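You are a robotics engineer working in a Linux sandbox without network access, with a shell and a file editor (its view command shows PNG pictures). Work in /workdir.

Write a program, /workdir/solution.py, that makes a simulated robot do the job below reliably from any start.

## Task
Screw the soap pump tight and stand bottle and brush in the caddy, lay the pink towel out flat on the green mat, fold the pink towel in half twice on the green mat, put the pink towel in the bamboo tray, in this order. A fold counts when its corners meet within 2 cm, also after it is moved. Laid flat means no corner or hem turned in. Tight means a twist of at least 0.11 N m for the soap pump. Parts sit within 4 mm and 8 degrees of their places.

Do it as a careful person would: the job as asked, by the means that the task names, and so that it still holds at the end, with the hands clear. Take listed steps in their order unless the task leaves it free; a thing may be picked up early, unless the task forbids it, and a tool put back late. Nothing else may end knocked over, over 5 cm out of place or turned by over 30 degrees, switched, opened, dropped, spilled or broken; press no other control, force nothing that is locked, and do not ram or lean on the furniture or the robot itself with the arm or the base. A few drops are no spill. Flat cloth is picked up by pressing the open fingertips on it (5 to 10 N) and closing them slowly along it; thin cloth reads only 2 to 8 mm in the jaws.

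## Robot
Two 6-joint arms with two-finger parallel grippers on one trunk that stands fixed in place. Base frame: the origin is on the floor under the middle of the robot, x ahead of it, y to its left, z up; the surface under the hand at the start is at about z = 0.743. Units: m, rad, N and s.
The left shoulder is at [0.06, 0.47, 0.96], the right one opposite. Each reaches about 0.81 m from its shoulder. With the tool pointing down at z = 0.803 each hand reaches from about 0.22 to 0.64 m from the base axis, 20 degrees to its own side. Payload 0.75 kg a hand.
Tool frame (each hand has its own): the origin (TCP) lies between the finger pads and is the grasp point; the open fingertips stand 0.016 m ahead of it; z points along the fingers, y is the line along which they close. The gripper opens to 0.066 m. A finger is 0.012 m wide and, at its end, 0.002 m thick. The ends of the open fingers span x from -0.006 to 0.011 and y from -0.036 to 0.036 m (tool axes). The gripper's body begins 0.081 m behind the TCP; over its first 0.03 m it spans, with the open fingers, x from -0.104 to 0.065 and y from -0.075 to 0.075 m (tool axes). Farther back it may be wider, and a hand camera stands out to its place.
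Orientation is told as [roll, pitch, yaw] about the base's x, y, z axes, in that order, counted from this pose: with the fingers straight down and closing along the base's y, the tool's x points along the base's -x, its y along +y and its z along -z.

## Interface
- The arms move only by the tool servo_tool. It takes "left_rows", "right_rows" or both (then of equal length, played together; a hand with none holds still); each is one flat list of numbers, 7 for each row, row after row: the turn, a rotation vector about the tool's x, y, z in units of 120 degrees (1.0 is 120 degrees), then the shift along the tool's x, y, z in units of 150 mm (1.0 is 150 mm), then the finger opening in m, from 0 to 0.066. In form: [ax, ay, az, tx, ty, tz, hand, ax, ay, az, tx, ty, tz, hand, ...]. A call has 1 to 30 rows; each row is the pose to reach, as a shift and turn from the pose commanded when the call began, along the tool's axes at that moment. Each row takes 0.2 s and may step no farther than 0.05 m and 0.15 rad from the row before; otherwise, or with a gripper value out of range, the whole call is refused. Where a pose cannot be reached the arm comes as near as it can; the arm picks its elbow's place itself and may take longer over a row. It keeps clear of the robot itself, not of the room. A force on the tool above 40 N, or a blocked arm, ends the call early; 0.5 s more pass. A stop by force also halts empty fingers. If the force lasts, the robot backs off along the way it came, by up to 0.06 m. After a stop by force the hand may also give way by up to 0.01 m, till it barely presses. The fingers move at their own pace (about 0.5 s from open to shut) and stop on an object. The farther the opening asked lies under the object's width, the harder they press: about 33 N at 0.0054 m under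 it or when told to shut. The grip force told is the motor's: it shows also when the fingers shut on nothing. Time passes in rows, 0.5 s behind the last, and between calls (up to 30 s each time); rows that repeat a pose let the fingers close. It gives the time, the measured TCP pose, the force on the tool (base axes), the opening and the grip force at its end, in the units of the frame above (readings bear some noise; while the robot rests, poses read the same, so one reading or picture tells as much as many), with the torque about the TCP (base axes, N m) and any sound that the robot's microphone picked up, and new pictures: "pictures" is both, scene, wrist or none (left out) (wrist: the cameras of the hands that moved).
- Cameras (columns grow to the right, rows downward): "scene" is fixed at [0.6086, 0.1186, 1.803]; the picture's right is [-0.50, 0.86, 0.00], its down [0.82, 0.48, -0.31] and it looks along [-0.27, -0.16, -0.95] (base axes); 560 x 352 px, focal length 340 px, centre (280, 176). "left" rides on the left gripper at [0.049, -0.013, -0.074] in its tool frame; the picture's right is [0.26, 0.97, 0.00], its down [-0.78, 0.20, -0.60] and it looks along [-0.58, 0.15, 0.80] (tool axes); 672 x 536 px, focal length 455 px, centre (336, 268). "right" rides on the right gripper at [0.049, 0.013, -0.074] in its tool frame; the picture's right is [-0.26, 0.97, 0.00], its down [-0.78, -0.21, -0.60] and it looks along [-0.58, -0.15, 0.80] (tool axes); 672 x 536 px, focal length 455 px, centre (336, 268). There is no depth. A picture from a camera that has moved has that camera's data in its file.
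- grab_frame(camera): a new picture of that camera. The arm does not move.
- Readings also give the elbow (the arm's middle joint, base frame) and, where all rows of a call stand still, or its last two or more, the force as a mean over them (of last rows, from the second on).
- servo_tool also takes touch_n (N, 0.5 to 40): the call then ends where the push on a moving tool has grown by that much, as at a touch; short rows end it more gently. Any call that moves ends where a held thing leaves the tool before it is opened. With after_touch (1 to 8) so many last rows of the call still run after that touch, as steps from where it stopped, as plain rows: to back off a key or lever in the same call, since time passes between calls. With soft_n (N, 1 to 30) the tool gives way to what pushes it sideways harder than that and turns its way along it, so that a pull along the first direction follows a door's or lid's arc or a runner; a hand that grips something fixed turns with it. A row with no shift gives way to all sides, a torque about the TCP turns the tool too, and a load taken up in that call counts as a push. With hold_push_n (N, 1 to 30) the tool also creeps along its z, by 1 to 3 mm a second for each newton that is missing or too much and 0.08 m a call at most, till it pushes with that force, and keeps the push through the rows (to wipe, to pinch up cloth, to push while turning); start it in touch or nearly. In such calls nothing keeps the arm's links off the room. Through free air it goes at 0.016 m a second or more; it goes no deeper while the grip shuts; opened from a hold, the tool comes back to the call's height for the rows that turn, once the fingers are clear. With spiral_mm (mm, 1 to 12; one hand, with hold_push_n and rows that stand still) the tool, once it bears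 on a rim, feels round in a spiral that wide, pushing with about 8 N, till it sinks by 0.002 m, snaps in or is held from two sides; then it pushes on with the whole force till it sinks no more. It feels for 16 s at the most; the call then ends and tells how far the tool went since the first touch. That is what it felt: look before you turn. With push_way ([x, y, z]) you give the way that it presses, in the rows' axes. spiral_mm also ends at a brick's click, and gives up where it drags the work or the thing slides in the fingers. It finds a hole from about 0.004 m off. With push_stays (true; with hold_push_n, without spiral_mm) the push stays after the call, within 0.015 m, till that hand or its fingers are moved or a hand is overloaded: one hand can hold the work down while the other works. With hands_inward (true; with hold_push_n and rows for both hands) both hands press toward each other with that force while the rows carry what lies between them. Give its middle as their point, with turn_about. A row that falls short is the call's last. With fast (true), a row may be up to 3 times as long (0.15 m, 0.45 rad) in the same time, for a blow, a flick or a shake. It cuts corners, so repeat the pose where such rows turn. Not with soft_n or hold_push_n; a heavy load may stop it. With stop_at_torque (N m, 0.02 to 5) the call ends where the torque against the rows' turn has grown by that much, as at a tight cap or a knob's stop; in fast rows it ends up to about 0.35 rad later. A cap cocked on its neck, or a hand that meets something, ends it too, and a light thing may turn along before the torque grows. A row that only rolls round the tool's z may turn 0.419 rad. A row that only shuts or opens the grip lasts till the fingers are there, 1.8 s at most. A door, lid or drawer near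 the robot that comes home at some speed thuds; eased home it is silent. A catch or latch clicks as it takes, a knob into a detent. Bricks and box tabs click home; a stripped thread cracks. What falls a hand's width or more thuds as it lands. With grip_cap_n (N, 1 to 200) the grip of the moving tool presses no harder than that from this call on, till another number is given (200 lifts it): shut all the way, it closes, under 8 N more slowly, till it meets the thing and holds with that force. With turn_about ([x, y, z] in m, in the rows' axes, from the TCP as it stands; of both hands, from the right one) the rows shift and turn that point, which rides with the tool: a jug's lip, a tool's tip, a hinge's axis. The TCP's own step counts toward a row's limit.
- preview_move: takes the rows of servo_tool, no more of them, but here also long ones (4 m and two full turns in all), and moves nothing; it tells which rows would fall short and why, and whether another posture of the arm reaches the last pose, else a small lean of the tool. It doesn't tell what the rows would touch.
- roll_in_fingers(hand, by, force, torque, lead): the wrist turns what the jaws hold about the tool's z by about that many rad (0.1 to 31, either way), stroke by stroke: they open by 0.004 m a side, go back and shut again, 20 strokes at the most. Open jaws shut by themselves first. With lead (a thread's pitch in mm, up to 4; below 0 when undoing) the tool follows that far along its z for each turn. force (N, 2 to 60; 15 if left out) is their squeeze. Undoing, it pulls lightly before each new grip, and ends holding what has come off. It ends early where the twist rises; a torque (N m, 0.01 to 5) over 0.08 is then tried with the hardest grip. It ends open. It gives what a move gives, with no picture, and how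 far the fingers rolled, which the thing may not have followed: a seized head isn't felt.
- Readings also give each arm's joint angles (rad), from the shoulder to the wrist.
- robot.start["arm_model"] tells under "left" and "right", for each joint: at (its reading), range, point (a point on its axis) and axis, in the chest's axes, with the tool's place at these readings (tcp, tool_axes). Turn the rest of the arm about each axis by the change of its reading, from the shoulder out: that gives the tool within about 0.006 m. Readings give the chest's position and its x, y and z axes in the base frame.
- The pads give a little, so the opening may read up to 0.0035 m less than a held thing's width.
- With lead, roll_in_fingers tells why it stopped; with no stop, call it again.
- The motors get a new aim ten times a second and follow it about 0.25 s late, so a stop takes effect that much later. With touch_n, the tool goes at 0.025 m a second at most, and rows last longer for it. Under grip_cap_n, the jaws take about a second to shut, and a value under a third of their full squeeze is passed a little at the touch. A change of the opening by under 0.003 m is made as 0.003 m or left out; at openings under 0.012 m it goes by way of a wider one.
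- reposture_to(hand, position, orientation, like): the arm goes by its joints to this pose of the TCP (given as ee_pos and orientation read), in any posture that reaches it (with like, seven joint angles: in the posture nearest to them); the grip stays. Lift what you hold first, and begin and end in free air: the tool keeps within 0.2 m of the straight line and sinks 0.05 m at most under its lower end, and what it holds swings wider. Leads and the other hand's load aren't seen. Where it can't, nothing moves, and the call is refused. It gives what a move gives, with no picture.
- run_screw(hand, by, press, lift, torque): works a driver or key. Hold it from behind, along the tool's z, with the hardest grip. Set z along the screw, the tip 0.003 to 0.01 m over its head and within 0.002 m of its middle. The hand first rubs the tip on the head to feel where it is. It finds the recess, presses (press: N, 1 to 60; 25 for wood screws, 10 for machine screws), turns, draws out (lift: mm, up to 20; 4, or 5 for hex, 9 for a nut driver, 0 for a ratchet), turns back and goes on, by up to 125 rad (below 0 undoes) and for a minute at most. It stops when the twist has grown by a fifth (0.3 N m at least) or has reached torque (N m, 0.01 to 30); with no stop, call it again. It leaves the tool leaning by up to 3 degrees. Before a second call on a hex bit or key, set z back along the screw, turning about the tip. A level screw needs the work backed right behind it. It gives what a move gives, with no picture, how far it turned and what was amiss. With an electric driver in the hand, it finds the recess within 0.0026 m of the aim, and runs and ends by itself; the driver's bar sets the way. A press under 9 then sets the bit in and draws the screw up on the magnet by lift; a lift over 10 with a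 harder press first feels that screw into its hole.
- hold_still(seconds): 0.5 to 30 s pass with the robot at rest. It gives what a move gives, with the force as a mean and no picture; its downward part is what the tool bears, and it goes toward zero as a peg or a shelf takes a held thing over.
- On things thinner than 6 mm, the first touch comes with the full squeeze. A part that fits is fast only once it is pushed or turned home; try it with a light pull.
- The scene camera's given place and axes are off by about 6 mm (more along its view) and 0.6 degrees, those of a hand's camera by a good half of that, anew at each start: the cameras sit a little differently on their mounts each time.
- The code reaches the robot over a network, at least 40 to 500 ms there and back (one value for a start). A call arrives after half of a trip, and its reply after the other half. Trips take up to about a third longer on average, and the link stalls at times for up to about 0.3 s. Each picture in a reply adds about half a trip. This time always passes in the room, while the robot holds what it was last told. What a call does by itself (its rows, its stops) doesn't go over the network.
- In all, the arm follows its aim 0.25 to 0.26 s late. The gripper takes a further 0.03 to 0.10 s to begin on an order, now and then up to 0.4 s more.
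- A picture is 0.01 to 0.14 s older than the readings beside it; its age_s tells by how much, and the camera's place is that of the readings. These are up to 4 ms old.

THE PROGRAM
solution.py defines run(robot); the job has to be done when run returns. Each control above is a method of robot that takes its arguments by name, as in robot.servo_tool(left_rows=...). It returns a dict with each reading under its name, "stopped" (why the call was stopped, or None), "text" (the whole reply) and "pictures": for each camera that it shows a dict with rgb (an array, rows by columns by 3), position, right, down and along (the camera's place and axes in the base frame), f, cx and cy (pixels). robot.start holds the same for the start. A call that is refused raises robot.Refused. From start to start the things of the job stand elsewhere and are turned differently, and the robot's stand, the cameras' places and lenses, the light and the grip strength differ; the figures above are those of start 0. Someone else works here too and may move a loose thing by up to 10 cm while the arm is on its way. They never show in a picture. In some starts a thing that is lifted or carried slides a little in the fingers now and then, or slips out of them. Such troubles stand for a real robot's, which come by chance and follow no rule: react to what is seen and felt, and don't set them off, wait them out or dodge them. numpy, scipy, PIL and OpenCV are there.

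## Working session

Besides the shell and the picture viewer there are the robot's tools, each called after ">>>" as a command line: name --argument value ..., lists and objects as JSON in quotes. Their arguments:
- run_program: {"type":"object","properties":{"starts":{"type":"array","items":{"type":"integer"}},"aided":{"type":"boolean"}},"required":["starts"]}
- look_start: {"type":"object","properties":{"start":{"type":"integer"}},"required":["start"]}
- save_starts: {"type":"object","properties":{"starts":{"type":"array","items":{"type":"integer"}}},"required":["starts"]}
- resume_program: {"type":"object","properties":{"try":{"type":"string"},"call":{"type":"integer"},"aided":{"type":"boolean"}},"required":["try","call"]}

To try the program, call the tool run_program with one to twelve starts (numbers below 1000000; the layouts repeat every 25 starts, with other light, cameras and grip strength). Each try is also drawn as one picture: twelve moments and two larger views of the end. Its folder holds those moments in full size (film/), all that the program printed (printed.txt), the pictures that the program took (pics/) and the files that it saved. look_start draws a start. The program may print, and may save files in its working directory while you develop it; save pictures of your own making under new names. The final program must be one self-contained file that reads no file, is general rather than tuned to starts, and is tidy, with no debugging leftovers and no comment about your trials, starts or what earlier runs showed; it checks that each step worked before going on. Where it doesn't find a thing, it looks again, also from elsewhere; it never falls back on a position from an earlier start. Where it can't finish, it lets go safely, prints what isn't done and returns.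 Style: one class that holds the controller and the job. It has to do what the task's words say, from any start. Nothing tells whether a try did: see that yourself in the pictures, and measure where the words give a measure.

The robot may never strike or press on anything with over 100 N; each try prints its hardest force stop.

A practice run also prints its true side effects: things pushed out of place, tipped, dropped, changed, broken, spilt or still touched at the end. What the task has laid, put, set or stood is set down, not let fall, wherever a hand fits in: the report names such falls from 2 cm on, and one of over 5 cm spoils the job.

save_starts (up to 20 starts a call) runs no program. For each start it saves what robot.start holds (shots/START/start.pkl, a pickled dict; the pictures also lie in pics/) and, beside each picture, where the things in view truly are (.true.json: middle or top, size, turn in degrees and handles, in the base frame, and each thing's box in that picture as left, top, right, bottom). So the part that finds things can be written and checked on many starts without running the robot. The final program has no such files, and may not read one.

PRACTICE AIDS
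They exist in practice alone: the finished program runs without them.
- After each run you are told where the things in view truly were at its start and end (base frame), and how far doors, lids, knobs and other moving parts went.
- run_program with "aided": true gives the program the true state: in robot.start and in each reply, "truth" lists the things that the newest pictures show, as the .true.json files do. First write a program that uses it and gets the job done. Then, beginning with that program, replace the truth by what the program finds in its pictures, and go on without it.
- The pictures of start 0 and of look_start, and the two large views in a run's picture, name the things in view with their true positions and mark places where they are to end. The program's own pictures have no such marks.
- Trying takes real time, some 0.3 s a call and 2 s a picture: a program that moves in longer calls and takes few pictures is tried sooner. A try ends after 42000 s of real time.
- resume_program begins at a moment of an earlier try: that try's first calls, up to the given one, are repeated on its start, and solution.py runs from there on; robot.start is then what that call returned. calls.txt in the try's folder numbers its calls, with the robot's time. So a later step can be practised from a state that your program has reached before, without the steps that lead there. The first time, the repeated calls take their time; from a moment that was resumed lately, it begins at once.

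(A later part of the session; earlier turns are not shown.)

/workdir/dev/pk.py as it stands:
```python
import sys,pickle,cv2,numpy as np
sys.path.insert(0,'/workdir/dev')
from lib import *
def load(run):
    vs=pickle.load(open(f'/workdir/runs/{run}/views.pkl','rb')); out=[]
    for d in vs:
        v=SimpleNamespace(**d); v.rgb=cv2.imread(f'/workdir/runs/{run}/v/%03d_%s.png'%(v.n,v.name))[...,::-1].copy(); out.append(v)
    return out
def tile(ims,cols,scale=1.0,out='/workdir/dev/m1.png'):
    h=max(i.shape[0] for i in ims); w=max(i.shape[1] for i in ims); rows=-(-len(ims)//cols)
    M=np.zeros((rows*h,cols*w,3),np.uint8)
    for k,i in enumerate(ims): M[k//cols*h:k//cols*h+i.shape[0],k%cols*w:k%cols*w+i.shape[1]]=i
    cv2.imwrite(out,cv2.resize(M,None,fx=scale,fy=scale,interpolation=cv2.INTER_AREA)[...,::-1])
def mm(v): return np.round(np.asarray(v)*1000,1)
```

>>> run_program --starts '[624,634,760,713,769,797,800,801,802,803,804,805]'

```text
start 624: the program ran to its end; ended at 830 s after 443 calls; force stops 0; side effects: none; picture: runs/037_start624/film.png
truly, at the start (base frame, m): stone caddy middle [0.308, 0.333, 0.757], turned -87.0 degrees; soap bottle middle [0.494, 0.311, 0.794], turned 67.0 degrees; nail brush middle [0.317, 0.457, 0.773], turned -175.0 degrees; soap pump middle [0.513, 0.395, 0.753], turned -130.0 degrees; pink towel middle [0.578, -0.33, 0.767], its own corners [[0.568, -0.404, 0.743], [0.65, -0.347, 0.743], [0.613, -0.194, 0.743], [0.468, -0.317, 0.75]], 21% lying open; green mat top [0.38, -0.005, 0.743], turned -90.0 degrees; towel tray top [0.37, -0.395, 0.746], turned -90.0 degrees; bamboo tray middle [0.37, -0.395, 0.751], turned -90.0 degrees
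truly, at the end (base frame, m): stone caddy middle [0.308, 0.333, 0.757], turned -87.0 degrees; soap bottle middle [0.338, 0.334, 0.804], turned -29.0 degrees; nail brush middle [0.273, 0.331, 0.783], turned -174.0 degrees; soap pump middle [0.338, 0.329, 0.867], turned 3.0 degrees; pink towel middle [0.362, -0.383, 0.761], its own corners [[0.47, -0.441, 0.778], [0.474, -0.44, 0.77], [0.47, -0.447, 0.76], [0.472, -0.436, 0.751]], 24% lying open; green mat top [0.38, -0.005, 0.743], turned -90.0 degrees; towel tray top [0.37, -0.395, 0.746], turned -90.0 degrees; bamboo tray middle [0.37, -0.395, 0.751], turned -90.0 degrees; teal t-shirt middle [0.437, 0.72, 0.742], its own corners (two of the hem, then the upper outer ends) [[0.205, 0.553, 0.742], [0.205, 0.886, 0.742], [0.551, 0.972, 0.743], [0.551, 0.467, 0.743]], the middle of its top edge [0.639, 0.72, 0.742], 100% lying open
Attempt 1 to fold the towel twice failed: the corners of the first fold do not meet.
The job is done.

start 634: the program ran to its end; ended at 736 s after 427 calls; force stops 0; side effects: none; picture: runs/037_start634/film.png
truly, at the start (base frame, m): stone caddy middle [0.294, 0.362, 0.757], turned -110.0 degrees; soap bottle middle [0.428, 0.371, 0.794], turned -100.0 degrees; nail brush middle [0.642, 0.382, 0.773], turned -155.0 degrees; soap pump middle [0.524, 0.304, 0.753], turned 122.0 degrees; pink towel middle [0.593, -0.275, 0.765], its own corners [[0.622, -0.346, 0.743], [0.662, -0.253, 0.743], [0.585, -0.125, 0.743], [0.643, -0.32, 0.799]], 21% lying open; green mat top [0.38, -0.005, 0.743], turned -90.0 degrees; towel tray top [0.37, -0.395, 0.746], turned -90.0 degrees; bamboo tray middle [0.37, -0.395, 0.751], turned -90.0 degrees
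truly, at the end (base frame, m): stone caddy middle [0.295, 0.362, 0.757], turned -110.0 degrees; soap bottle middle [0.323, 0.351, 0.804], turned 135.0 degrees; nail brush middle [0.261, 0.375, 0.783], turned -175.0 degrees; soap pump middle [0.321, 0.346, 0.867], turned -23.0 degrees; pink towel middle [0.356, -0.379, 0.765], its own corners [[0.455, -0.449, 0.757], [0.46, -0.442, 0.764], [0.463, -0.44, 0.769], [0.463, -0.448, 0.782]], 23% lying open; green mat top [0.38, -0.005, 0.743], turned -90.0 degrees; towel tray top [0.37, -0.395, 0.746], turned -90.0 degrees; teal t-shirt middle [0.437, 0.72, 0.742], its own corners (two of the hem, then the upper outer ends) [[0.205, 0.553, 0.742], [0.205, 0.886, 0.742], [0.551, 0.972, 0.743], [0.551, 0.467, 0.743]], the middle of its top edge [0.639, 0.72, 0.742], 100% lying open; bamboo tray middle [0.37, -0.395, 0.751], turned -90.0 degrees
Attempt 1 to put the towel in the tray failed: the corners of the towel in the tray lie 21 mm apart.
The job is done.

start 760: the program ran to its end; ended at 394 s after 302 calls; force stops 0; side effects: none; picture: runs/037_start760/film.png
truly, at the start (base frame, m): stone caddy middle [0.296, 0.337, 0.757], turned -92.0 degrees; soap bottle middle [0.631, 0.277, 0.794], turned -26.0 degrees; nail brush middle [0.258, 0.416, 0.773], turned -39.0 degrees; soap pump middle [0.398, 0.43, 0.753], turned -7.0 degrees; pink towel middle [0.569, -0.306, 0.768], its own corners [[0.572, -0.383, 0.743], [0.639, -0.308, 0.743], [0.582, -0.166, 0.743], [0.482, -0.275, 0.816]], 19% lying open; green mat top [0.38, -0.005, 0.743], turned -90.0 degrees; towel tray top [0.37, -0.395, 0.746], turned -90.0 degrees; bamboo tray middle [0.37, -0.395, 0.751], turned -90.0 degrees
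truly, at the end (base frame, m): stone caddy middle [0.296, 0.337, 0.757], turned -92.0 degrees; soap bottle middle [0.326, 0.336, 0.804], turned -134.0 degrees; nail brush middle [0.258, 0.416, 0.773], turned -39.0 degrees; soap pump middle [0.325, 0.331, 0.867], turned -8.0 degrees; pink towel middle [0.569, -0.306, 0.768], its own corners [[0.572, -0.383, 0.743], [0.639, -0.308, 0.743], [0.582, -0.166, 0.743], [0.482, -0.275, 0.816]], 19% lying open; green mat top [0.38, -0.005, 0.743], turned -90.0 degrees; towel tray top [0.37, -0.395, 0.746], turned -90.0 degrees; teal t-shirt middle [0.436, 0.72, 0.742], its own corners (two of the hem, then the upper outer ends) [[0.205, 0.553, 0.742], [0.205, 0.886, 0.742], [0.551, 0.972, 0.743], [0.551, 0.468, 0.743]], the middle of its top edge [0.639, 0.72, 0.742], 100% lying open; bamboo tray middle [0.37, -0.395, 0.751], turned -90.0 degrees
Attempt 1 to stand the brush in the caddy failed: the brush was not found.
Attempt 2 to stand the brush in the caddy failed: the brush was not found.
Attempt 3 to stand the brush in the caddy failed: the brush was not found.
Attempt 4 to stand the brush in the caddy failed: the brush was not found.
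Stopped: 4 attempts have failed. Not done: stand the brush in the caddy; lay the towel out flat; fold the towel twice; put the towel in the tray.

start 713: the program ran to its end; ended at 594 s after 360 calls; force stops 0; side effects: none; picture: runs/037_start713/film.png
truly, at the start (base frame, m): stone caddy middle [0.299, 0.344, 0.757], turned -98.0 degrees; soap bottle middle [0.508, 0.331, 0.794], turned -138.0 degrees; nail brush middle [0.358, 0.471, 0.773], turned -120.0 degrees; soap pump middle [0.426, 0.366, 0.753], turned -118.0 degrees; pink towel middle [0.607, -0.299, 0.767], its own corners [[0.617, -0.376, 0.743], [0.676, -0.296, 0.743], [0.623, -0.164, 0.743], [0.613, -0.357, 0.795]], 19% lying open; green mat top [0.38, -0.005, 0.743], turned -90.0 degrees; towel tray top [0.37, -0.395, 0.746], turned -90.0 degrees; bamboo tray middle [0.37, -0.395, 0.751], turned -90.0 degrees
truly, at the end (base frame, m): stone caddy middle [0.299, 0.344, 0.757], turned -98.0 degrees; soap bottle middle [0.329, 0.339, 0.804], turned 124.0 degrees; nail brush middle [0.264, 0.348, 0.783], turned -133.0 degrees; soap pump middle [0.328, 0.334, 0.867], turned -10.0 degrees; pink towel middle [0.364, -0.382, 0.763], its own corners [[0.456, -0.459, 0.77], [0.469, -0.454, 0.767], [0.467, -0.456, 0.758], [0.469, -0.44, 0.756]], 24% lying open; green mat top [0.38, -0.005, 0.743], turned -90.0 degrees; towel tray top [0.37, -0.395, 0.746], turned -90.0 degrees; teal t-shirt middle [0.436, 0.72, 0.742], its own corners (two of the hem, then the upper outer ends) [[0.205, 0.553, 0.742], [0.205, 0.886, 0.742], [0.551, 0.972, 0.743], [0.551, 0.468, 0.743]], the middle of its top edge [0.639, 0.72, 0.742], 100% lying open; bamboo tray middle [0.37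, -0.395, 0.751], turned -90.0 degrees
The job is done.

start 769: the program ran to its end; ended at 570 s after 341 calls; force stops 0; side effects: none; picture: runs/037_start769/film.png
truly, at the start (base frame, m): stone caddy middle [0.343, 0.373, 0.757], turned -104.0 degrees; soap bottle middle [0.567, 0.356, 0.794], turned 103.0 degrees; nail brush middle [0.479, 0.4, 0.773], turned -144.0 degrees; soap pump middle [0.664, 0.331, 0.753], turned 89.0 degrees; pink towel middle [0.655, -0.254, 0.768], its own corners [[0.643, -0.334, 0.743], [0.724, -0.27, 0.743], [0.697, -0.122, 0.743], [0.691, -0.294, 0.807]], 18% lying open; green mat top [0.43, 0.045, 0.743], turned -90.0 degrees; towel tray top [0.42, -0.345, 0.746], turned -90.0 degrees; bamboo tray middle [0.42, -0.345, 0.751], turned -90.0 degrees
truly, at the end (base frame, m): stone caddy middle [0.343, 0.373, 0.757], turned -104.0 degrees; soap bottle middle [0.373, 0.366, 0.804], turned -19.0 degrees; nail brush middle [0.309, 0.381, 0.783], turned -35.0 degrees; soap pump middle [0.372, 0.361, 0.867], turned -14.0 degrees; pink towel middle [0.412, -0.336, 0.762], its own corners [[0.507, -0.409, 0.774], [0.519, -0.4, 0.768], [0.521, -0.401, 0.761], [0.517, -0.396, 0.749]], 24% lying open; green mat top [0.43, 0.045, 0.743], turned -90.0 degrees; towel tray top [0.421, -0.347, 0.746], turned -91.0 degrees; bamboo tray middle [0.421, -0.347, 0.751], turned -91.0 degrees; teal t-shirt middle [0.487, 0.77, 0.742], its own corners (two of the hem, then the upper outer ends) [[0.255, 0.603, 0.742], [0.255, 0.936, 0.742], [0.602, 1.022, 0.743], [0.601, 0.517, 0.743]], the middle of its top edge [0.689, 0.77, 0.742], 100% lying open
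The job is done.

start 797: the program ran to its end; ended at 1186 s after 561 calls; force stops 0; side effects: none; picture: runs/037_start797/film.png
truly, at the start (base frame, m): stone caddy middle [0.329, 0.428, 0.757], turned -113.0 degrees; soap bottle middle [0.46, 0.36, 0.794], turned -74.0 degrees; nail brush middle [0.576, 0.469, 0.773], turned 123.0 degrees; soap pump middle [0.565, 0.376, 0.753], turned 47.0 degrees; pink towel middle [0.564, -0.245, 0.768], its own corners [[0.531, -0.343, 0.743], [0.627, -0.268, 0.743], [0.642, -0.131, 0.743], [0.533, -0.315, 0.799]], 20% lying open; green mat top [0.38, 0.045, 0.743], turned -90.0 degrees; towel tray top [0.37, -0.345, 0.746], turned -90.0 degrees; bamboo tray middle [0.37, -0.345, 0.751], turned -90.0 degrees
truly, at the end (base frame, m): stone caddy middle [0.329, 0.428, 0.757], turned -114.0 degrees; soap bottle middle [0.356, 0.416, 0.804], turned -25.0 degrees; nail brush middle [0.297, 0.443, 0.783], turned 100.0 degrees; soap pump middle [0.358, 0.421, 0.867], turned 153.0 degrees; pink towel middle [0.352, -0.331, 0.76], its own corners [[0.442, -0.395, 0.759], [0.453, -0.384, 0.749], [0.458, -0.398, 0.779], [0.462, -0.399, 0.751]], 26% lying open; green mat top [0.38, 0.045, 0.743], turned -90.0 degrees; towel tray top [0.37, -0.346, 0.746], turned -90.0 degrees; teal t-shirt middle [0.437, 0.77, 0.742], its own corners (two of the hem, then the upper outer ends) [[0.205, 0.603, 0.742], [0.205, 0.936, 0.742], [0.552, 1.022, 0.743], [0.551, 0.517, 0.743]], the middle of its top edge [0.639, 0.77, 0.742], 100% lying open; bamboo tray middle [0.37, -0.346, 0.751], turned -90.0 degrees
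Attempt 1 to put the towel in the tray failed: the corners of the towel in the tray lie 25 mm apart.
Attempt 2 to lay the towel out flat failed: the towel slipped from the fingers.
The job is done.

start 800: the program ran to its end; ended at 539 s after 344 calls; force stops 0; side effects: none; picture: runs/037_start800/film.png
truly, at the start (base frame, m): stone caddy middle [0.323, 0.336, 0.757], turned -95.0 degrees; soap bottle middle [0.481, 0.389, 0.794], turned 145.0 degrees; nail brush middle [0.439, 0.316, 0.773], turned -94.0 degrees; soap pump middle [0.336, 0.429, 0.753], turned 58.0 degrees; pink towel middle [0.608, -0.288, 0.766], its own corners [[0.627, -0.371, 0.743], [0.671, -0.278, 0.743], [0.59, -0.146, 0.743], [0.65, -0.344, 0.805]], 20% lying open; green mat top [0.38, -0.005, 0.743], turned -90.0 degrees; towel tray top [0.37, -0.395, 0.746], turned -90.0 degrees; bamboo tray middle [0.37, -0.395, 0.751], turned -90.0 degrees
truly, at the end (base frame, m): stone caddy middle [0.323, 0.336, 0.757], turned -95.0 degrees; soap bottle middle [0.354, 0.333, 0.804], turned 32.0 degrees; nail brush middle [0.288, 0.339, 0.783], turned 35.0 degrees; soap pump middle [0.353, 0.328, 0.867], turned -8.0 degrees; pink towel middle [0.36, -0.389, 0.762], its own corners [[0.472, -0.44, 0.77], [0.475, -0.434, 0.767], [0.475, -0.43, 0.759], [0.443, -0.436, 0.749]], 25% lying open; green mat top [0.38, -0.005, 0.743], turned -90.0 degrees; towel tray top [0.37, -0.395, 0.746], turned -90.0 degrees; teal t-shirt middle [0.437, 0.72, 0.742], its own corners (two of the hem, then the upper outer ends) [[0.205, 0.553, 0.742], [0.205, 0.886, 0.742], [0.551, 0.972, 0.743], [0.551, 0.467, 0.743]], the middle of its top edge [0.639, 0.72, 0.742], 100%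 lying open; bamboo tray middle [0.37, -0.395, 0.751], turned -90.0 degrees
The job is done.

start 801: the program ran to its end; ended at 539 s after 351 calls; force stops 0; side effects: none; picture: runs/037_start801/film.png
truly, at the start (base frame, m): stone caddy middle [0.296, 0.326, 0.757], turned -91.0 degrees; soap bottle middle [0.643, 0.304, 0.794], turned 84.0 degrees; nail brush middle [0.383, 0.435, 0.773], turned -124.0 degrees; soap pump middle [0.527, 0.312, 0.753], turned -164.0 degrees; pink towel middle [0.669, -0.269, 0.766], its own corners [[0.662, -0.347, 0.743], [0.742, -0.282, 0.743], [0.706, -0.124, 0.743], [0.702, -0.325, 0.813]], 20% lying open; green mat top [0.38, -0.005, 0.743], turned -90.0 degrees; towel tray top [0.37, -0.395, 0.746], turned -90.0 degrees; bamboo tray middle [0.37, -0.395, 0.751], turned -90.0 degrees
truly, at the end (base frame, m): stone caddy middle [0.295, 0.326, 0.757], turned -91.0 degrees; soap bottle middle [0.326, 0.326, 0.804], turned -20.0 degrees; nail brush middle [0.259, 0.326, 0.783], turned -108.0 degrees; soap pump middle [0.325, 0.321, 0.867], turned -1.0 degrees; pink towel middle [0.363, -0.38, 0.763], its own corners [[0.462, -0.458, 0.782], [0.463, -0.46, 0.773], [0.453, -0.459, 0.766], [0.463, -0.45, 0.755]], 24% lying open; green mat top [0.38, -0.005, 0.743], turned -90.0 degrees; towel tray top [0.371, -0.396, 0.746], turned -90.0 degrees; teal t-shirt middle [0.436, 0.72, 0.742], its own corners (two of the hem, then the upper outer ends) [[0.205, 0.553, 0.742], [0.205, 0.886, 0.742], [0.551, 0.972, 0.743], [0.551, 0.468, 0.743]], the middle of its top edge [0.639, 0.72, 0.742], 100% lying open; bamboo tray middle [0.371, -0.396, 0.751], turned -90.0 degrees
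The job is done.

start 802: the program ran to its end; ended at 1838 s after 884 calls; force stops 0; side effects: none; picture: runs/037_start802/film.png
truly, at the start (base frame, m): stone caddy middle [0.318, 0.327, 0.757], turned -92.0 degrees; soap bottle middle [0.471, 0.311, 0.794], turned -99.0 degrees; nail brush middle [0.373, 0.415, 0.773], turned 129.0 degrees; soap pump middle [0.564, 0.314, 0.753], turned -39.0 degrees; pink towel middle [0.623, -0.269, 0.765], its own corners [[0.632, -0.345, 0.743], [0.689, -0.262, 0.743], [0.626, -0.123, 0.743], [0.663, -0.326, 0.806]], 21% lying open; green mat top [0.38, -0.005, 0.743], turned -90.0 degrees; towel tray top [0.37, -0.395, 0.746], turned -90.0 degrees; bamboo tray middle [0.37, -0.395, 0.751], turned -90.0 degrees
truly, at the end (base frame, m): stone caddy middle [0.318, 0.326, 0.757], turned -92.0 degrees; soap bottle middle [0.349, 0.325, 0.804], turned 160.0 degrees; nail brush middle [0.283, 0.326, 0.783], turned -149.0 degrees; soap pump middle [0.348, 0.319, 0.867], turned -4.0 degrees; pink towel middle [0.359, -0.387, 0.765], its own corners [[0.446, -0.462, 0.75], [0.444, -0.462, 0.76], [0.457, -0.462, 0.763], [0.456, -0.449, 0.783]], 22% lying open; green mat top [0.38, -0.005, 0.743], turned -90.0 degrees; towel tray top [0.37, -0.395, 0.746], turned -90.0 degrees; teal t-shirt middle [0.437, 0.72, 0.742], its own corners (two of the hem, then the upper outer ends) [[0.205, 0.553, 0.742], [0.205, 0.886, 0.742], [0.551, 0.972, 0.743], [0.551, 0.467, 0.743]], the middle of its top edge [0.639, 0.72, 0.742], 100% lying open; bamboo tray middle [0.37, -0.395, 0.751], turned -90.0 degrees
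Attempt 1 to put the towel in the tray failed: the corners of the towel in the tray lie 28 mm apart.
Attempt 2 to lay the towel out flat failed: the towel's corner could not be taken.
Attempt 3 to lay the towel out flat failed: the towel's corner could not be taken.
Attempt 4 to lay the towel out flat failed: the towel slipped from the fingers.
Attempt 5 to put the towel in the tray failed: a layer of the folded towel has turned over.
The job is done.

start 803: the program ran to its end; ended at 748 s after 362 calls; force stops 0; side effects: none; picture: runs/037_start803/film.png
truly, at the start (base frame, m): stone caddy middle [0.351, 0.332, 0.757], turned -110.0 degrees; soap bottle middle [0.636, 0.335, 0.794], turned -66.0 degrees; nail brush middle [0.465, 0.317, 0.773], turned 95.0 degrees; soap pump middle [0.538, 0.422, 0.753], turned -82.0 degrees; pink towel middle [0.644, -0.282, 0.765], its own corners [[0.685, -0.366, 0.743], [0.707, -0.256, 0.743], [0.628, -0.141, 0.743], [0.688, -0.354, 0.796]], 21% lying open; green mat top [0.43, -0.005, 0.743], turned -90.0 degrees; towel tray top [0.42, -0.395, 0.746], turned -90.0 degrees; bamboo tray middle [0.42, -0.395, 0.751], turned -90.0 degrees
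truly, at the end (base frame, m): stone caddy middle [0.351, 0.332, 0.757], turned -110.0 degrees; soap bottle middle [0.38, 0.321, 0.804], turned 166.0 degrees; nail brush middle [0.318, 0.344, 0.783], turned -150.0 degrees; soap pump middle [0.378, 0.316, 0.867], turned -21.0 degrees; pink towel middle [0.414, -0.378, 0.763], its own corners [[0.508, -0.45, 0.782], [0.515, -0.456, 0.768], [0.516, -0.458, 0.76], [0.513, -0.45, 0.751]], 24% lying open; green mat top [0.43, -0.005, 0.743], turned -90.0 degrees; towel tray top [0.421, -0.395, 0.746], turned -90.0 degrees; bamboo tray middle [0.421, -0.395, 0.751], turned -90.0 degrees; teal t-shirt middle [0.486, 0.72, 0.742], its own corners (two of the hem, then the upper outer ends) [[0.255, 0.553, 0.742], [0.255, 0.886, 0.742], [0.601, 0.972, 0.743], [0.601, 0.468, 0.743]], the middle of its top edge [0.689, 0.72, 0.742], 100% lying open
The job is done.

start 804: the program ran to its end; ended at 1821 s after 891 calls; force stops 0; side effects: none; picture: runs/037_start804/film.png
truly, at the start (base frame, m): stone caddy middle [0.452, 0.424, 0.757], turned -177.0 degrees; soap bottle middle [0.387, 0.31, 0.794], turned -93.0 degrees; nail brush middle [0.651, 0.266, 0.773], turned -64.0 degrees; soap pump middle [0.63, 0.415, 0.753], turned -33.0 degrees; pink towel middle [0.634, -0.274, 0.769], its own corners [[0.618, -0.348, 0.742], [0.701, -0.291, 0.743], [0.667, -0.14, 0.743], [0.673, -0.276, 0.807]], 18% lying open; green mat top [0.43, -0.005, 0.743], turned -90.0 degrees; towel tray top [0.42, -0.395, 0.746], turned -90.0 degrees; bamboo tray middle [0.42, -0.395, 0.751], turned -90.0 degrees
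truly, at the end (base frame, m): stone caddy middle [0.452, 0.424, 0.757], turned -177.0 degrees; soap bottle middle [0.453, 0.395, 0.804], turned -98.0 degrees; nail brush middle [0.451, 0.46, 0.783], turned -107.0 degrees; soap pump middle [0.459, 0.395, 0.867], turned 87.0 degrees; pink towel middle [0.418, -0.381, 0.762], its own corners [[0.525, -0.438, 0.766], [0.531, -0.435, 0.753], [0.525, -0.447, 0.779], [0.529, -0.438, 0.772]], 24% lying open; green mat top [0.43, -0.005, 0.743], turned -90.0 degrees; towel tray top [0.421, -0.397, 0.746], turned -91.0 degrees; bamboo tray middle [0.421, -0.397, 0.751], turned -91.0 degrees; teal t-shirt middle [0.487, 0.72, 0.742], its own corners (two of the hem, then the upper outer ends) [[0.255, 0.553, 0.742], [0.255, 0.886, 0.742], [0.601, 0.972, 0.743], [0.601, 0.467, 0.743]], the middle of its top edge [0.689, 0.72, 0.742], 100% lying open
Attempt 1 to put the towel in the tray failed: the corners of the towel in the tray lie 28 mm apart.
Attempt 2 to put the towel in the tray failed: the corners of the towel in the tray lie 26 mm apart.
Attempt 3 to fold the towel twice failed: the corners of the folded towel lie 36 mm apart.
The job is done.

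start 805: the program ran to its end; ended at 818 s after 531 calls; force stops 0; side effects: none; picture: runs/037_start805/film.png
truly, at the start (base frame, m): stone caddy middle [0.284, 0.33, 0.757], turned -97.0 degrees; soap bottle middle [0.413, 0.376, 0.794], turned -164.0 degrees; nail brush middle [0.353, 0.48, 0.773], turned -92.0 degrees; soap pump middle [0.51, 0.29, 0.753], turned 64.0 degrees; pink towel middle [0.632, -0.25, 0.767], its own corners [[0.628, -0.329, 0.743], [0.698, -0.251, 0.743], [0.63, -0.104, 0.744], [0.694, -0.275, 0.799]], 20% lying open; green mat top [0.38, -0.005, 0.743], turned -90.0 degrees; towel tray top [0.37, -0.395, 0.746], turned -90.0 degrees; bamboo tray middle [0.37, -0.395, 0.751], turned -90.0 degrees
truly, at the end (base frame, m): stone caddy middle [0.284, 0.33, 0.757], turned -97.0 degrees; soap bottle middle [0.315, 0.327, 0.804], turned 94.0 degrees; nail brush middle [0.249, 0.335, 0.783], turned -100.0 degrees; soap pump middle [0.314, 0.322, 0.867], turned -12.0 degrees; pink towel middle [0.352, -0.383, 0.762], its own corners [[0.464, -0.452, 0.777], [0.456, -0.456, 0.782], [0.449, -0.454, 0.754], [0.45, -0.454, 0.76]], 23% lying open; green mat top [0.38, -0.005, 0.743], turned -90.0 degrees; towel tray top [0.37, -0.395, 0.746], turned -90.0 degrees; teal t-shirt middle [0.437, 0.72, 0.742], its own corners (two of the hem, then the upper outer ends) [[0.205, 0.553, 0.742], [0.205, 0.886, 0.742], [0.551, 0.972, 0.743], [0.551, 0.467, 0.743]], the middle of its top edge [0.639, 0.72, 0.742], 100% lying open; bamboo tray middle [0.37, -0.395, 0.751], turned -90.0 degrees
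Attempt 1 to screw the soap pump tight failed: the fingers are not on the soap pump's collar.
Attempt 2 to screw the soap pump tight failed: the fingers are not on the soap pump's collar.
Attempt 3 to screw the soap pump tight failed: the fingers are not on the soap pump's collar.
Attempt 1 to lay the towel out flat failed: the towel slipped from the fingers.
Attempt 2 to lay the towel out flat failed: row 1 steps farther than a row can; nothing moved.
The job is done.
```

```bash
cd /workdir; cp solution.py dev/final_037.py; rm -rf /tmp/src_037; cp -r dev/src /tmp/src_037
cat /tmp/w1.py; for s in 800 713 797; do ls runs/037_start$s/pics | grep png | tail -14 | tr '\n' ' '; echo; done
```

```text
import sys,glob; sys.path.insert(0,'/workdir/dev')
from pk import *
run=sys.argv[1]; ims=[]
for n in sys.argv[2].split(','):
    for p in sorted(glob.glob(f'/workdir/runs/{run}/pics/%03d_*.png'%int(n))):
        im=cv2.imread(p)[...,::-1].copy()
        if 'scene' in p: im=cv2.resize(im,None,fx=1.2,fy=1.2)
        cv2.putText(im,p.split('/')[-1][:-4],(5,25),0,.8,(255,255,0),2); ims.append(im)
tile(ims,int(sys.argv[3]),float(sys.argv[4]))
310_scene.png 314_right.png 325_scene.png 337_scene.png 347_left.png 348_right.png 357_scene.png 364_right.png 366_scene.png 367_scene.png 374_right.png 382_right.png 384_scene.png 385_scene.png 
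319_right.png 330_scene.png 342_scene.png 354_scene.png 364_left.png 365_right.png 374_scene.png 381_right.png 383_scene.png 384_scene.png 391_right.png 399_right.png 401_scene.png 402_scene.png 
543_scene.png 547_left.png 557_scene.png 568_scene.png 578_left.png 579_right.png 587_scene.png 594_right.png 596_scene.png 597_scene.png 604_right.png 611_right.png 613_scene.png 614_scene.png 
```

```bash
cd /workdir; python3 - <<'E'
import sys,glob; sys.path.insert(0,'/workdir/dev')
from pk import *
ims=[]
for s,ns in((800,(364,374,382)),(713,(381,391,399)),(797,(594,604,611))):
    for n in ns:
        im=cv2.imread(f'runs/037_start{s}/pics/{n}_right.png')[...,::-1].copy(); cv2.putText(im,f'{s} {n}',(5,25),0,.8,(255,255,0),2); ims.append(im)
tile(ims,3,.9)
E
```

```text
(no output)
```

View /workdir/dev/m1.png

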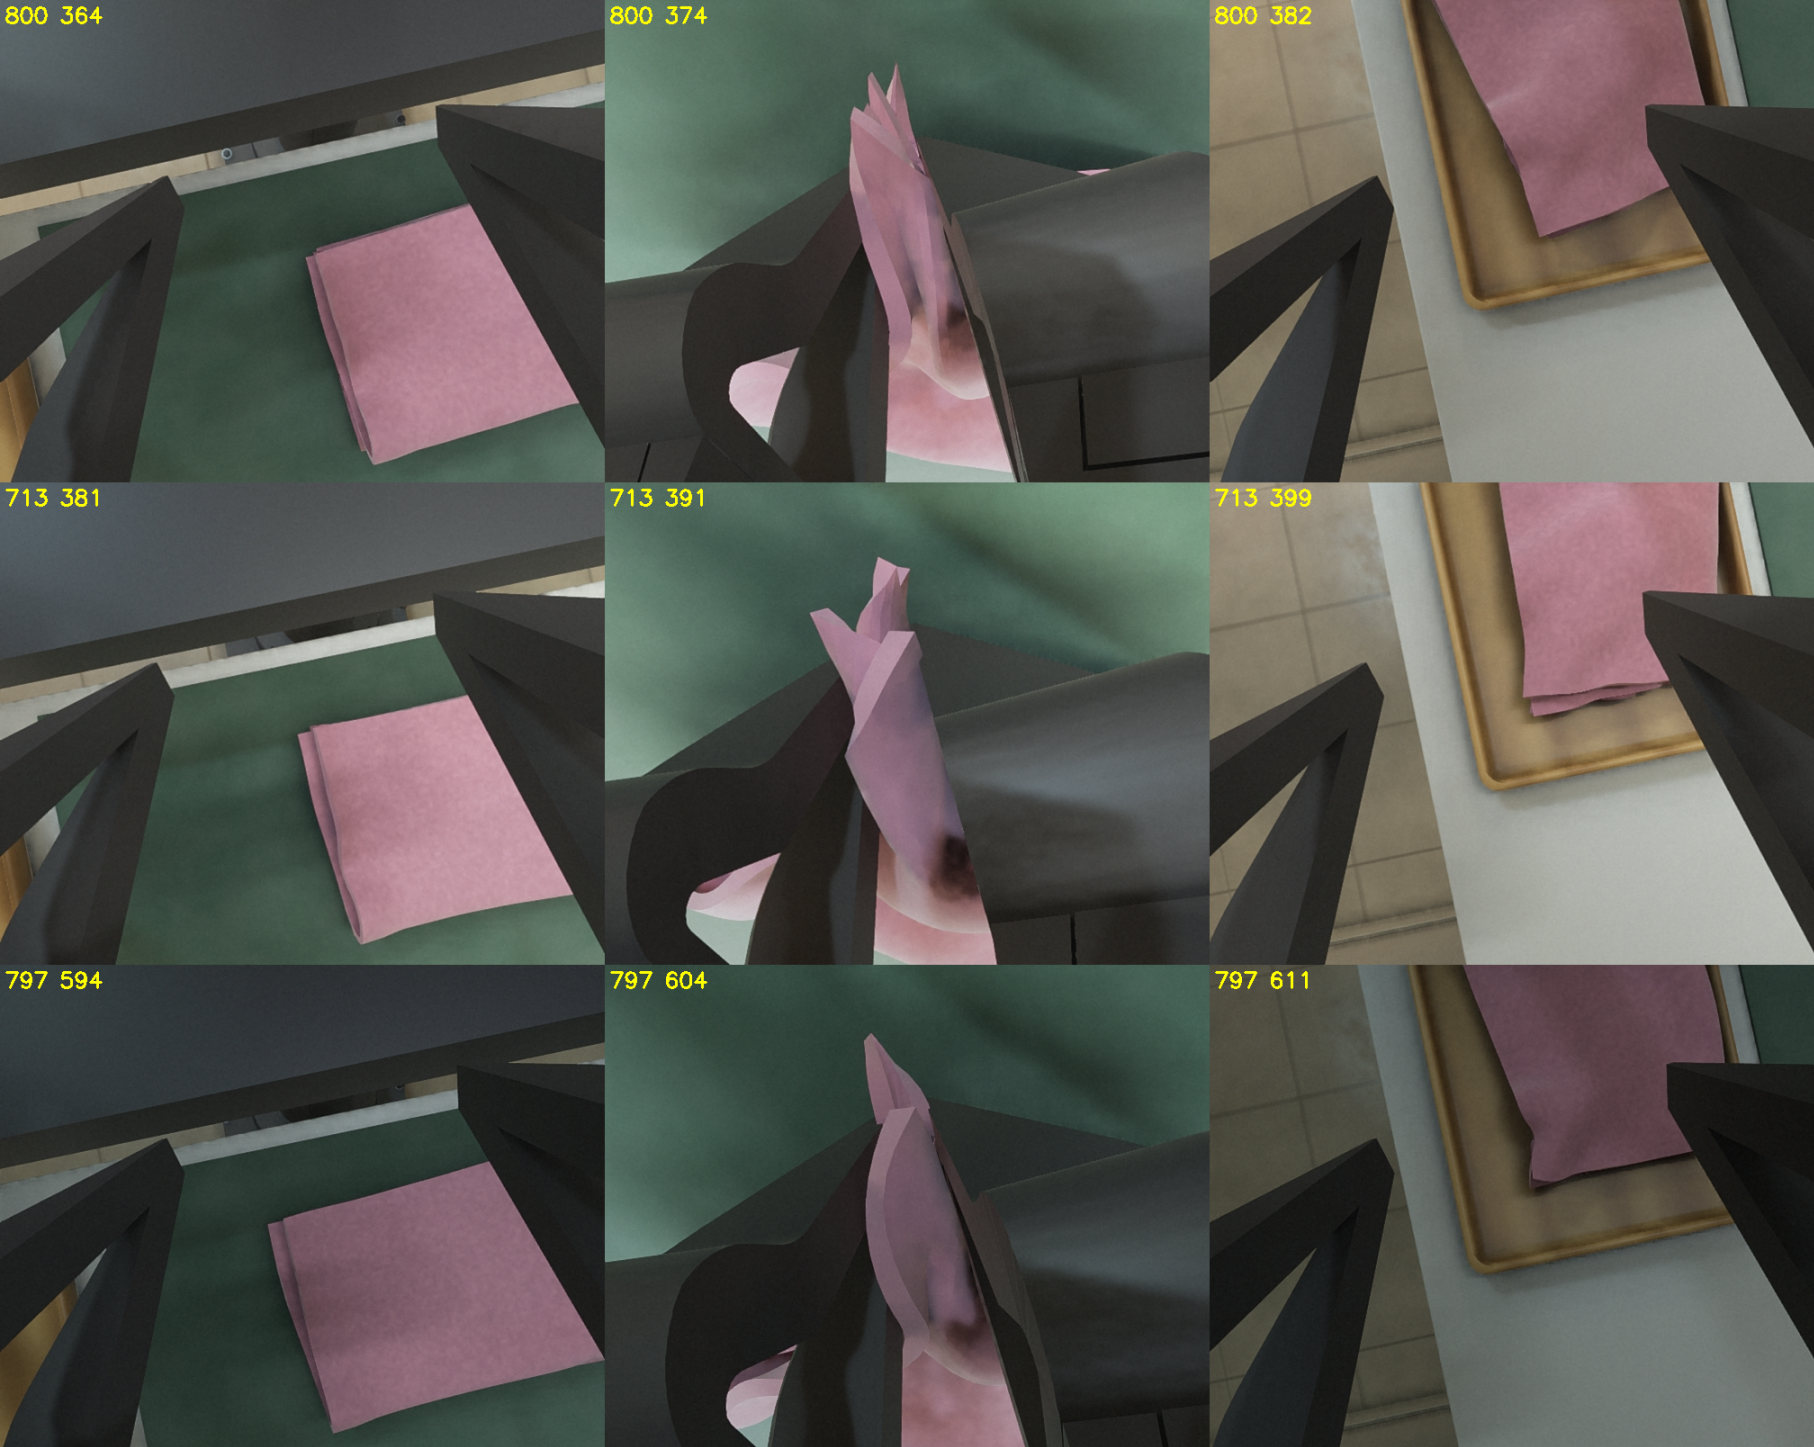

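```bash
cd /workdir; cat dev/devbase.py; ls dev/exp; ls runs | sed 's/_start.*//' | uniq -c | tr '\n' ' '
```

```text
# ======================= development only =======================
import pickle, time, os, sys
np.set_printoptions(precision=4,suppress=True,linewidth=170)
def mm(v): return np.round(np.asarray(v)*1000,1)
OPTIONS={}
class TimeUp(BaseException): pass
class Dev(Job):
    cap=4500; cycle=0; bugs=0; depth=.036
    def __init__(self,robot):
        self.resumed=robot.start['time_s']>0.5
        self.t0=time.time(); self.lags=[]; self.views=[]; self.verbose=False
        if self.resumed:
            s0=pickle.load(open('/workdir/shots/0/start.pkl','rb')); real=robot.start
            robot.start={**s0,**real,'pictures':s0['pictures'],'arm_model':s0['arm_model']}
        super().__init__(robot)
        try: self.variant=int(os.getcwd().split('start')[-1])
        except Exception: self.variant=0
        self.key='%.4f_%.4f_%.1f'%(robot.start['left_ee_pos'][0],robot.start['right_ee_pos'][1],robot.start['pictures'].get('scene',{}).get('f',0))
        self.truths={t['name']:t for t in robot.start.get('truth',[])}
    def say(self,*a):
        with open('log.txt','a') as f: print('[%5.1f]'%self.reading['time_s'],*a,file=f)
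        if a and str(a[0]).isupper() and a[0]!='TOWEL': print('[%5.1f r%4.0f]'%(self.reading['time_s'],time.time()-self.t0),*a,flush=True)
    def truth(self,name,cam='scene'):
        if cam: self.look(cam)
        return self.truths.get(name)
    def look(self,name):
        v=super().look(name)
        for t in self.reading.get('truth',[]): self.truths[t['name']]=t
        d={k:w for k,w in vars(v).items() if k!='rgb'}; d['t']=self.reading['time_s']; d['truth']=self.reading.get('truth'); d['n']=len(self.views)
        d['pose']={h:self.pose(h) for h in HANDS}; d['white']=self.white.get(name); d['mat']=self.mat; d['width']={h:self.width(h) for h in HANDS}
        os.makedirs('v',exist_ok=True); cv2.imwrite('v/%03d_%s.png'%(d['n'],name),v.rgb[...,::-1]); self.views.append(d); v.n=d['n']
        pickle.dump(self.views,open('views.pkl','wb')); return v
    def follow(self,paths,openings=None,free=True,**o):
        if time.time()-self.t0>self.cap: raise TimeUp()
        before={h:self.read_joints(h) for h in paths}
        s=super().follow(paths,openings,free,**o)
        for h in paths:
            a=self.arm[h]
            if not s and not o and free: self.lags.append((h,before[h],self.read_joints(h),a.command.copy(),a.way.copy(),np.array(paths[h][-2] if len(paths[h])>1 else before[h])-paths[h][-1]))
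            if self.verbose or s: self.say(h,len(paths[h]),'at',mm(self.pose(h)[0]),'err',mm(self.pose(h)[0]-forward(a.links,paths[h][-1])[0]),'F',self.reading[h+'_contact_force'],'w',mm(self.width(h)),(s or '')[:200])
        return s
    def state(self,name):
        pickle.dump({k:v for k,v in vars(self).items() if k not in('variant','robot','reading','t0','views','lags','resumed')},open(name+'.pkl','wb')); self.say('state',name,'time',self.reading['time_s'])
    def restore(self,path): vars(self).update(pickle.load(open('/workdir/runs/'+path+'.pkl','rb')))
    def adopt(self,path,sync=HANDS):
        self.restore(path)
        for h in HANDS:
            a=self.arm[h]; q=self.read_joints(h); a.goal=self.joints(h); a.command=q-sag_and_friction(a.links,q)[0]; a.way=np.zeros(6); a.bias*=0
            a.opening=self.width(h) if self.width(h)>.02 else 0.
            if h in sync: self.resync(h)
    def quick(self):
        f='/workdir/dev/cal/'+self.key+'.pkl'
        if os.path.exists(f):
            c=pickle.load(open(f,'rb')); self.mat,self.scene_error,self.white=c[:3]
            for h in HANDS:
                self.resync(h); self.arm[h].offset,self.arm[h].camera=c[3][h]; self.arm[h].goal=self.arm[h].goal+self.arm[h].offset
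            self.follow({h:self.line(h,at_height(self.goal(h)[0],1.05)) for h in HANDS}); self.park(*HANDS)
        else:
            self.calibrate()
            pickle.dump((self.mat,self.scene_error,self.white,{h:(self.arm[h].offset,self.arm[h].camera) for h in HANDS}),open('cal_'+self.key+'.pkl','wb'))
        self.say('mat',self.mat)
    def tw(self):
        t=self.truth('pink towel')
        if t: self.say('TOWEL',np.int32(mm(t['own_corners'])).tolist(),t['lies_open'],t['top_z'],'tips',[np.int32(mm(self.pose(h)[0]+self.pose(h)[1]@FINGERTIP)).tolist() for h in HANDS],[float(mm(self.width(h))) for h in HANDS])
        return t
    def mark(self,name):
        t=self.truth('pink towel')
        if t: self.say('@'+name,[np.round(mm(t['own_corners']),1).tolist(),{h:mm(self.pose(h)[0]+self.pose(h)[1]@FINGERTIP).tolist() for h in HANDS},{h:float(mm(self.width(h))) for h in HANDS}])
    def true_pose(self,shape):
        t=self.truths.get({'brush':'nail brush','caddy':'stone caddy',FILLED.name:'stone caddy','tray':'bamboo tray',DISPENSER.name:'soap bottle'}.get(shape.name,shape.name))
        return t
    def seen(self,shape,pose,quality=None,before=None):
        t=self.true_pose(shape)
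        if pose is None: self.say('  see',shape.name,'NONE'); return
        c=placed(pose,np.array({'soap pump':[.0055,0,.0215],'caddy':[0,0,.017],FILLED.name:[0,0,.017],'brush':[0,0,.033],'tray':[0,0,.011]}.get(shape.name,[0,0,.054])))
        self.say('  see',shape.name,mm(pose[0]).tolist(),'tilt %.0f'%np.degrees(np.arccos(np.clip(pose[1][2,2],-1,1))),'err',t and mm(c-t['centre']).tolist(),'' if quality is None else 'q %.2f'%quality,'' if before is None else 'moved %s'%mm(pose[0]-before[0]).tolist())
    def truth_line(self,*shapes):
        if not self.truths: return
        self.look('left'); self.say('  true',*[(s.name[-5:],np.int32(mm(t['centre'])).tolist(),t['yaw'],t['tilt']) for s in shapes for t in [self.true_pose(s)] if t],'F',self.reading['left_contact_force'],'T',self.reading['left_ft_torque'])
    def option(self,name,*values):
        v=values[OPTIONS.get(name,lambda n,c:0)(self.variant,self.cycle)%len(values)]; self.say('option',name,v); return v
    def pushing(self): return self.variant%3!=2
    def tail(self):
        return ' | '.join(l for l in self.reading['text'].split('\n') if not l.startswith(('left_','right_','chest','time_s','truth')))[:500]
    def done(self): pickle.dump(self.lags,open('lags.pkl','wb'))
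    order=None
    def note_flat(self):
        t=self.truth('pink towel')
        if t:
            C=np.array(t['own_corners']); self.order=[int(np.argmax(C[:,:2]@w)) for w in ([-1,-1],[1,-1],[1,1],[-1,1])]
            self.say('FLAT',t['lies_open'],self.laid_by); self.say('order',self.order); self.mark('flat')
        self.state('flat%d'%self.cycle)
    def report(self,name):
        t=self.truth('pink towel')
        if not t or not self.order: return
        C=np.array(t['own_corners'])[self.order]; D=norm(C[:,None,:2]-C[:,:2])
        if name=='FOLD1': self.say(name,np.int32(mm([C[2]-C[3],C[1]-C[0]])).tolist())
        else: self.say(name,mm(D.max()),np.int32(mm(C-C[0])).tolist())
    def fold_long(self,*a):
        try: return super().fold_long(*a)
        finally: self.report('FOLD1'); self.state('fold1_%d'%self.cycle)
    def fold_across(self,*a):
        try: self.corner=super().fold_across(*a); return self.corner
        finally: self.report('FOLD2'); self.state('fold2_%d'%self.cycle)
    def stow(self,*a):
        try: return super().stow(*a)
        finally: self.report('TRAY')
    def trouble(self,e):
        import traceback
        self.say('RETRY',repr(e),[f.name for f in traceback.extract_tb(e.__traceback__)][1:]); self.tw()
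        if self.steps_done>=3: self.cycle+=1
        if not isinstance(e,RuntimeError):
            self.bugs+=1; self.say('BUG',traceback.format_exc()[-700:])
            if self.bugs>1: raise TimeUp()
    def probe(self,name,spot):
        axes=tool_axes(self.outward('right',spot)); rows=[]
        self.trace({'right':[spot+.06*UP,spot+.034*UP]},{'right':[axes]*2},openings={'right':.014})
        for height in np.arange(.028 if name!='floor' else .01,-.013,-.003):
            self.trace({'right':[spot+height*UP]},{'right':[axes]},.008,free=False)
            rest=placed(self.pose('right'),FINGERTIP)[2]-spot[2]; rows.append([float(mm(height)),float(mm(rest)),self.reading['right_contact_force'][2]])
            if rest-height>.009: break
        self.say('probe',name,[mm(spot).tolist(),rows]); self.trace({'right':[spot+.06*UP]},{'right':[axes]})
    def side_looks(self,top,outer,floor,frame):
        yaw=heading(frame[:,0]); self.say('side',[mm(floor).tolist(),round(float(yaw),3)])
        for distance,slant,bearing in ((.22,.95,1.5+yaw),(.17,.85,2.7)):
            try: self.say('sideview',self.watch('right',outer,distance,slant,bearing).n)
            except RuntimeError: pass
        c=at_height(top,floor[2]); self.travel('right',c+.15*UP,tool_axes(self.outward('right',c)))
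        for name,d in (('corner',[-.022,.022,0]),('edge',[-.022,.11,0]),('middle',[-.15,.08,0])): self.probe(name,c+frame@d)
        if self.variant%2: self.probe('floor',at_height(floor+frame@[.128,0,0],floor[2]))
        self.rise('right'); self.mark('patted')
Failure=RuntimeError
all1.py
all3.py
cal.py
pin.py
pm1.py
pm2.py
pm3.py
pm4.py
tw1.py
tw10.py
tw11.py
tw2.py
tw3.py
tw4.py
tw5.py
tw6.py
tw7.py
tw8.py
tw9.py
      1 004       2 005       2 006       2 007       6 008       3 009       6 010       1 011       1 012      12 013       4 014       6 015       6 016      12 017       1 018       1 019      12 020      12 021      12 022      12 023      12 024      12 025       1 026      12 027      12 028      12 029      12 030      12 031      12 037 
```

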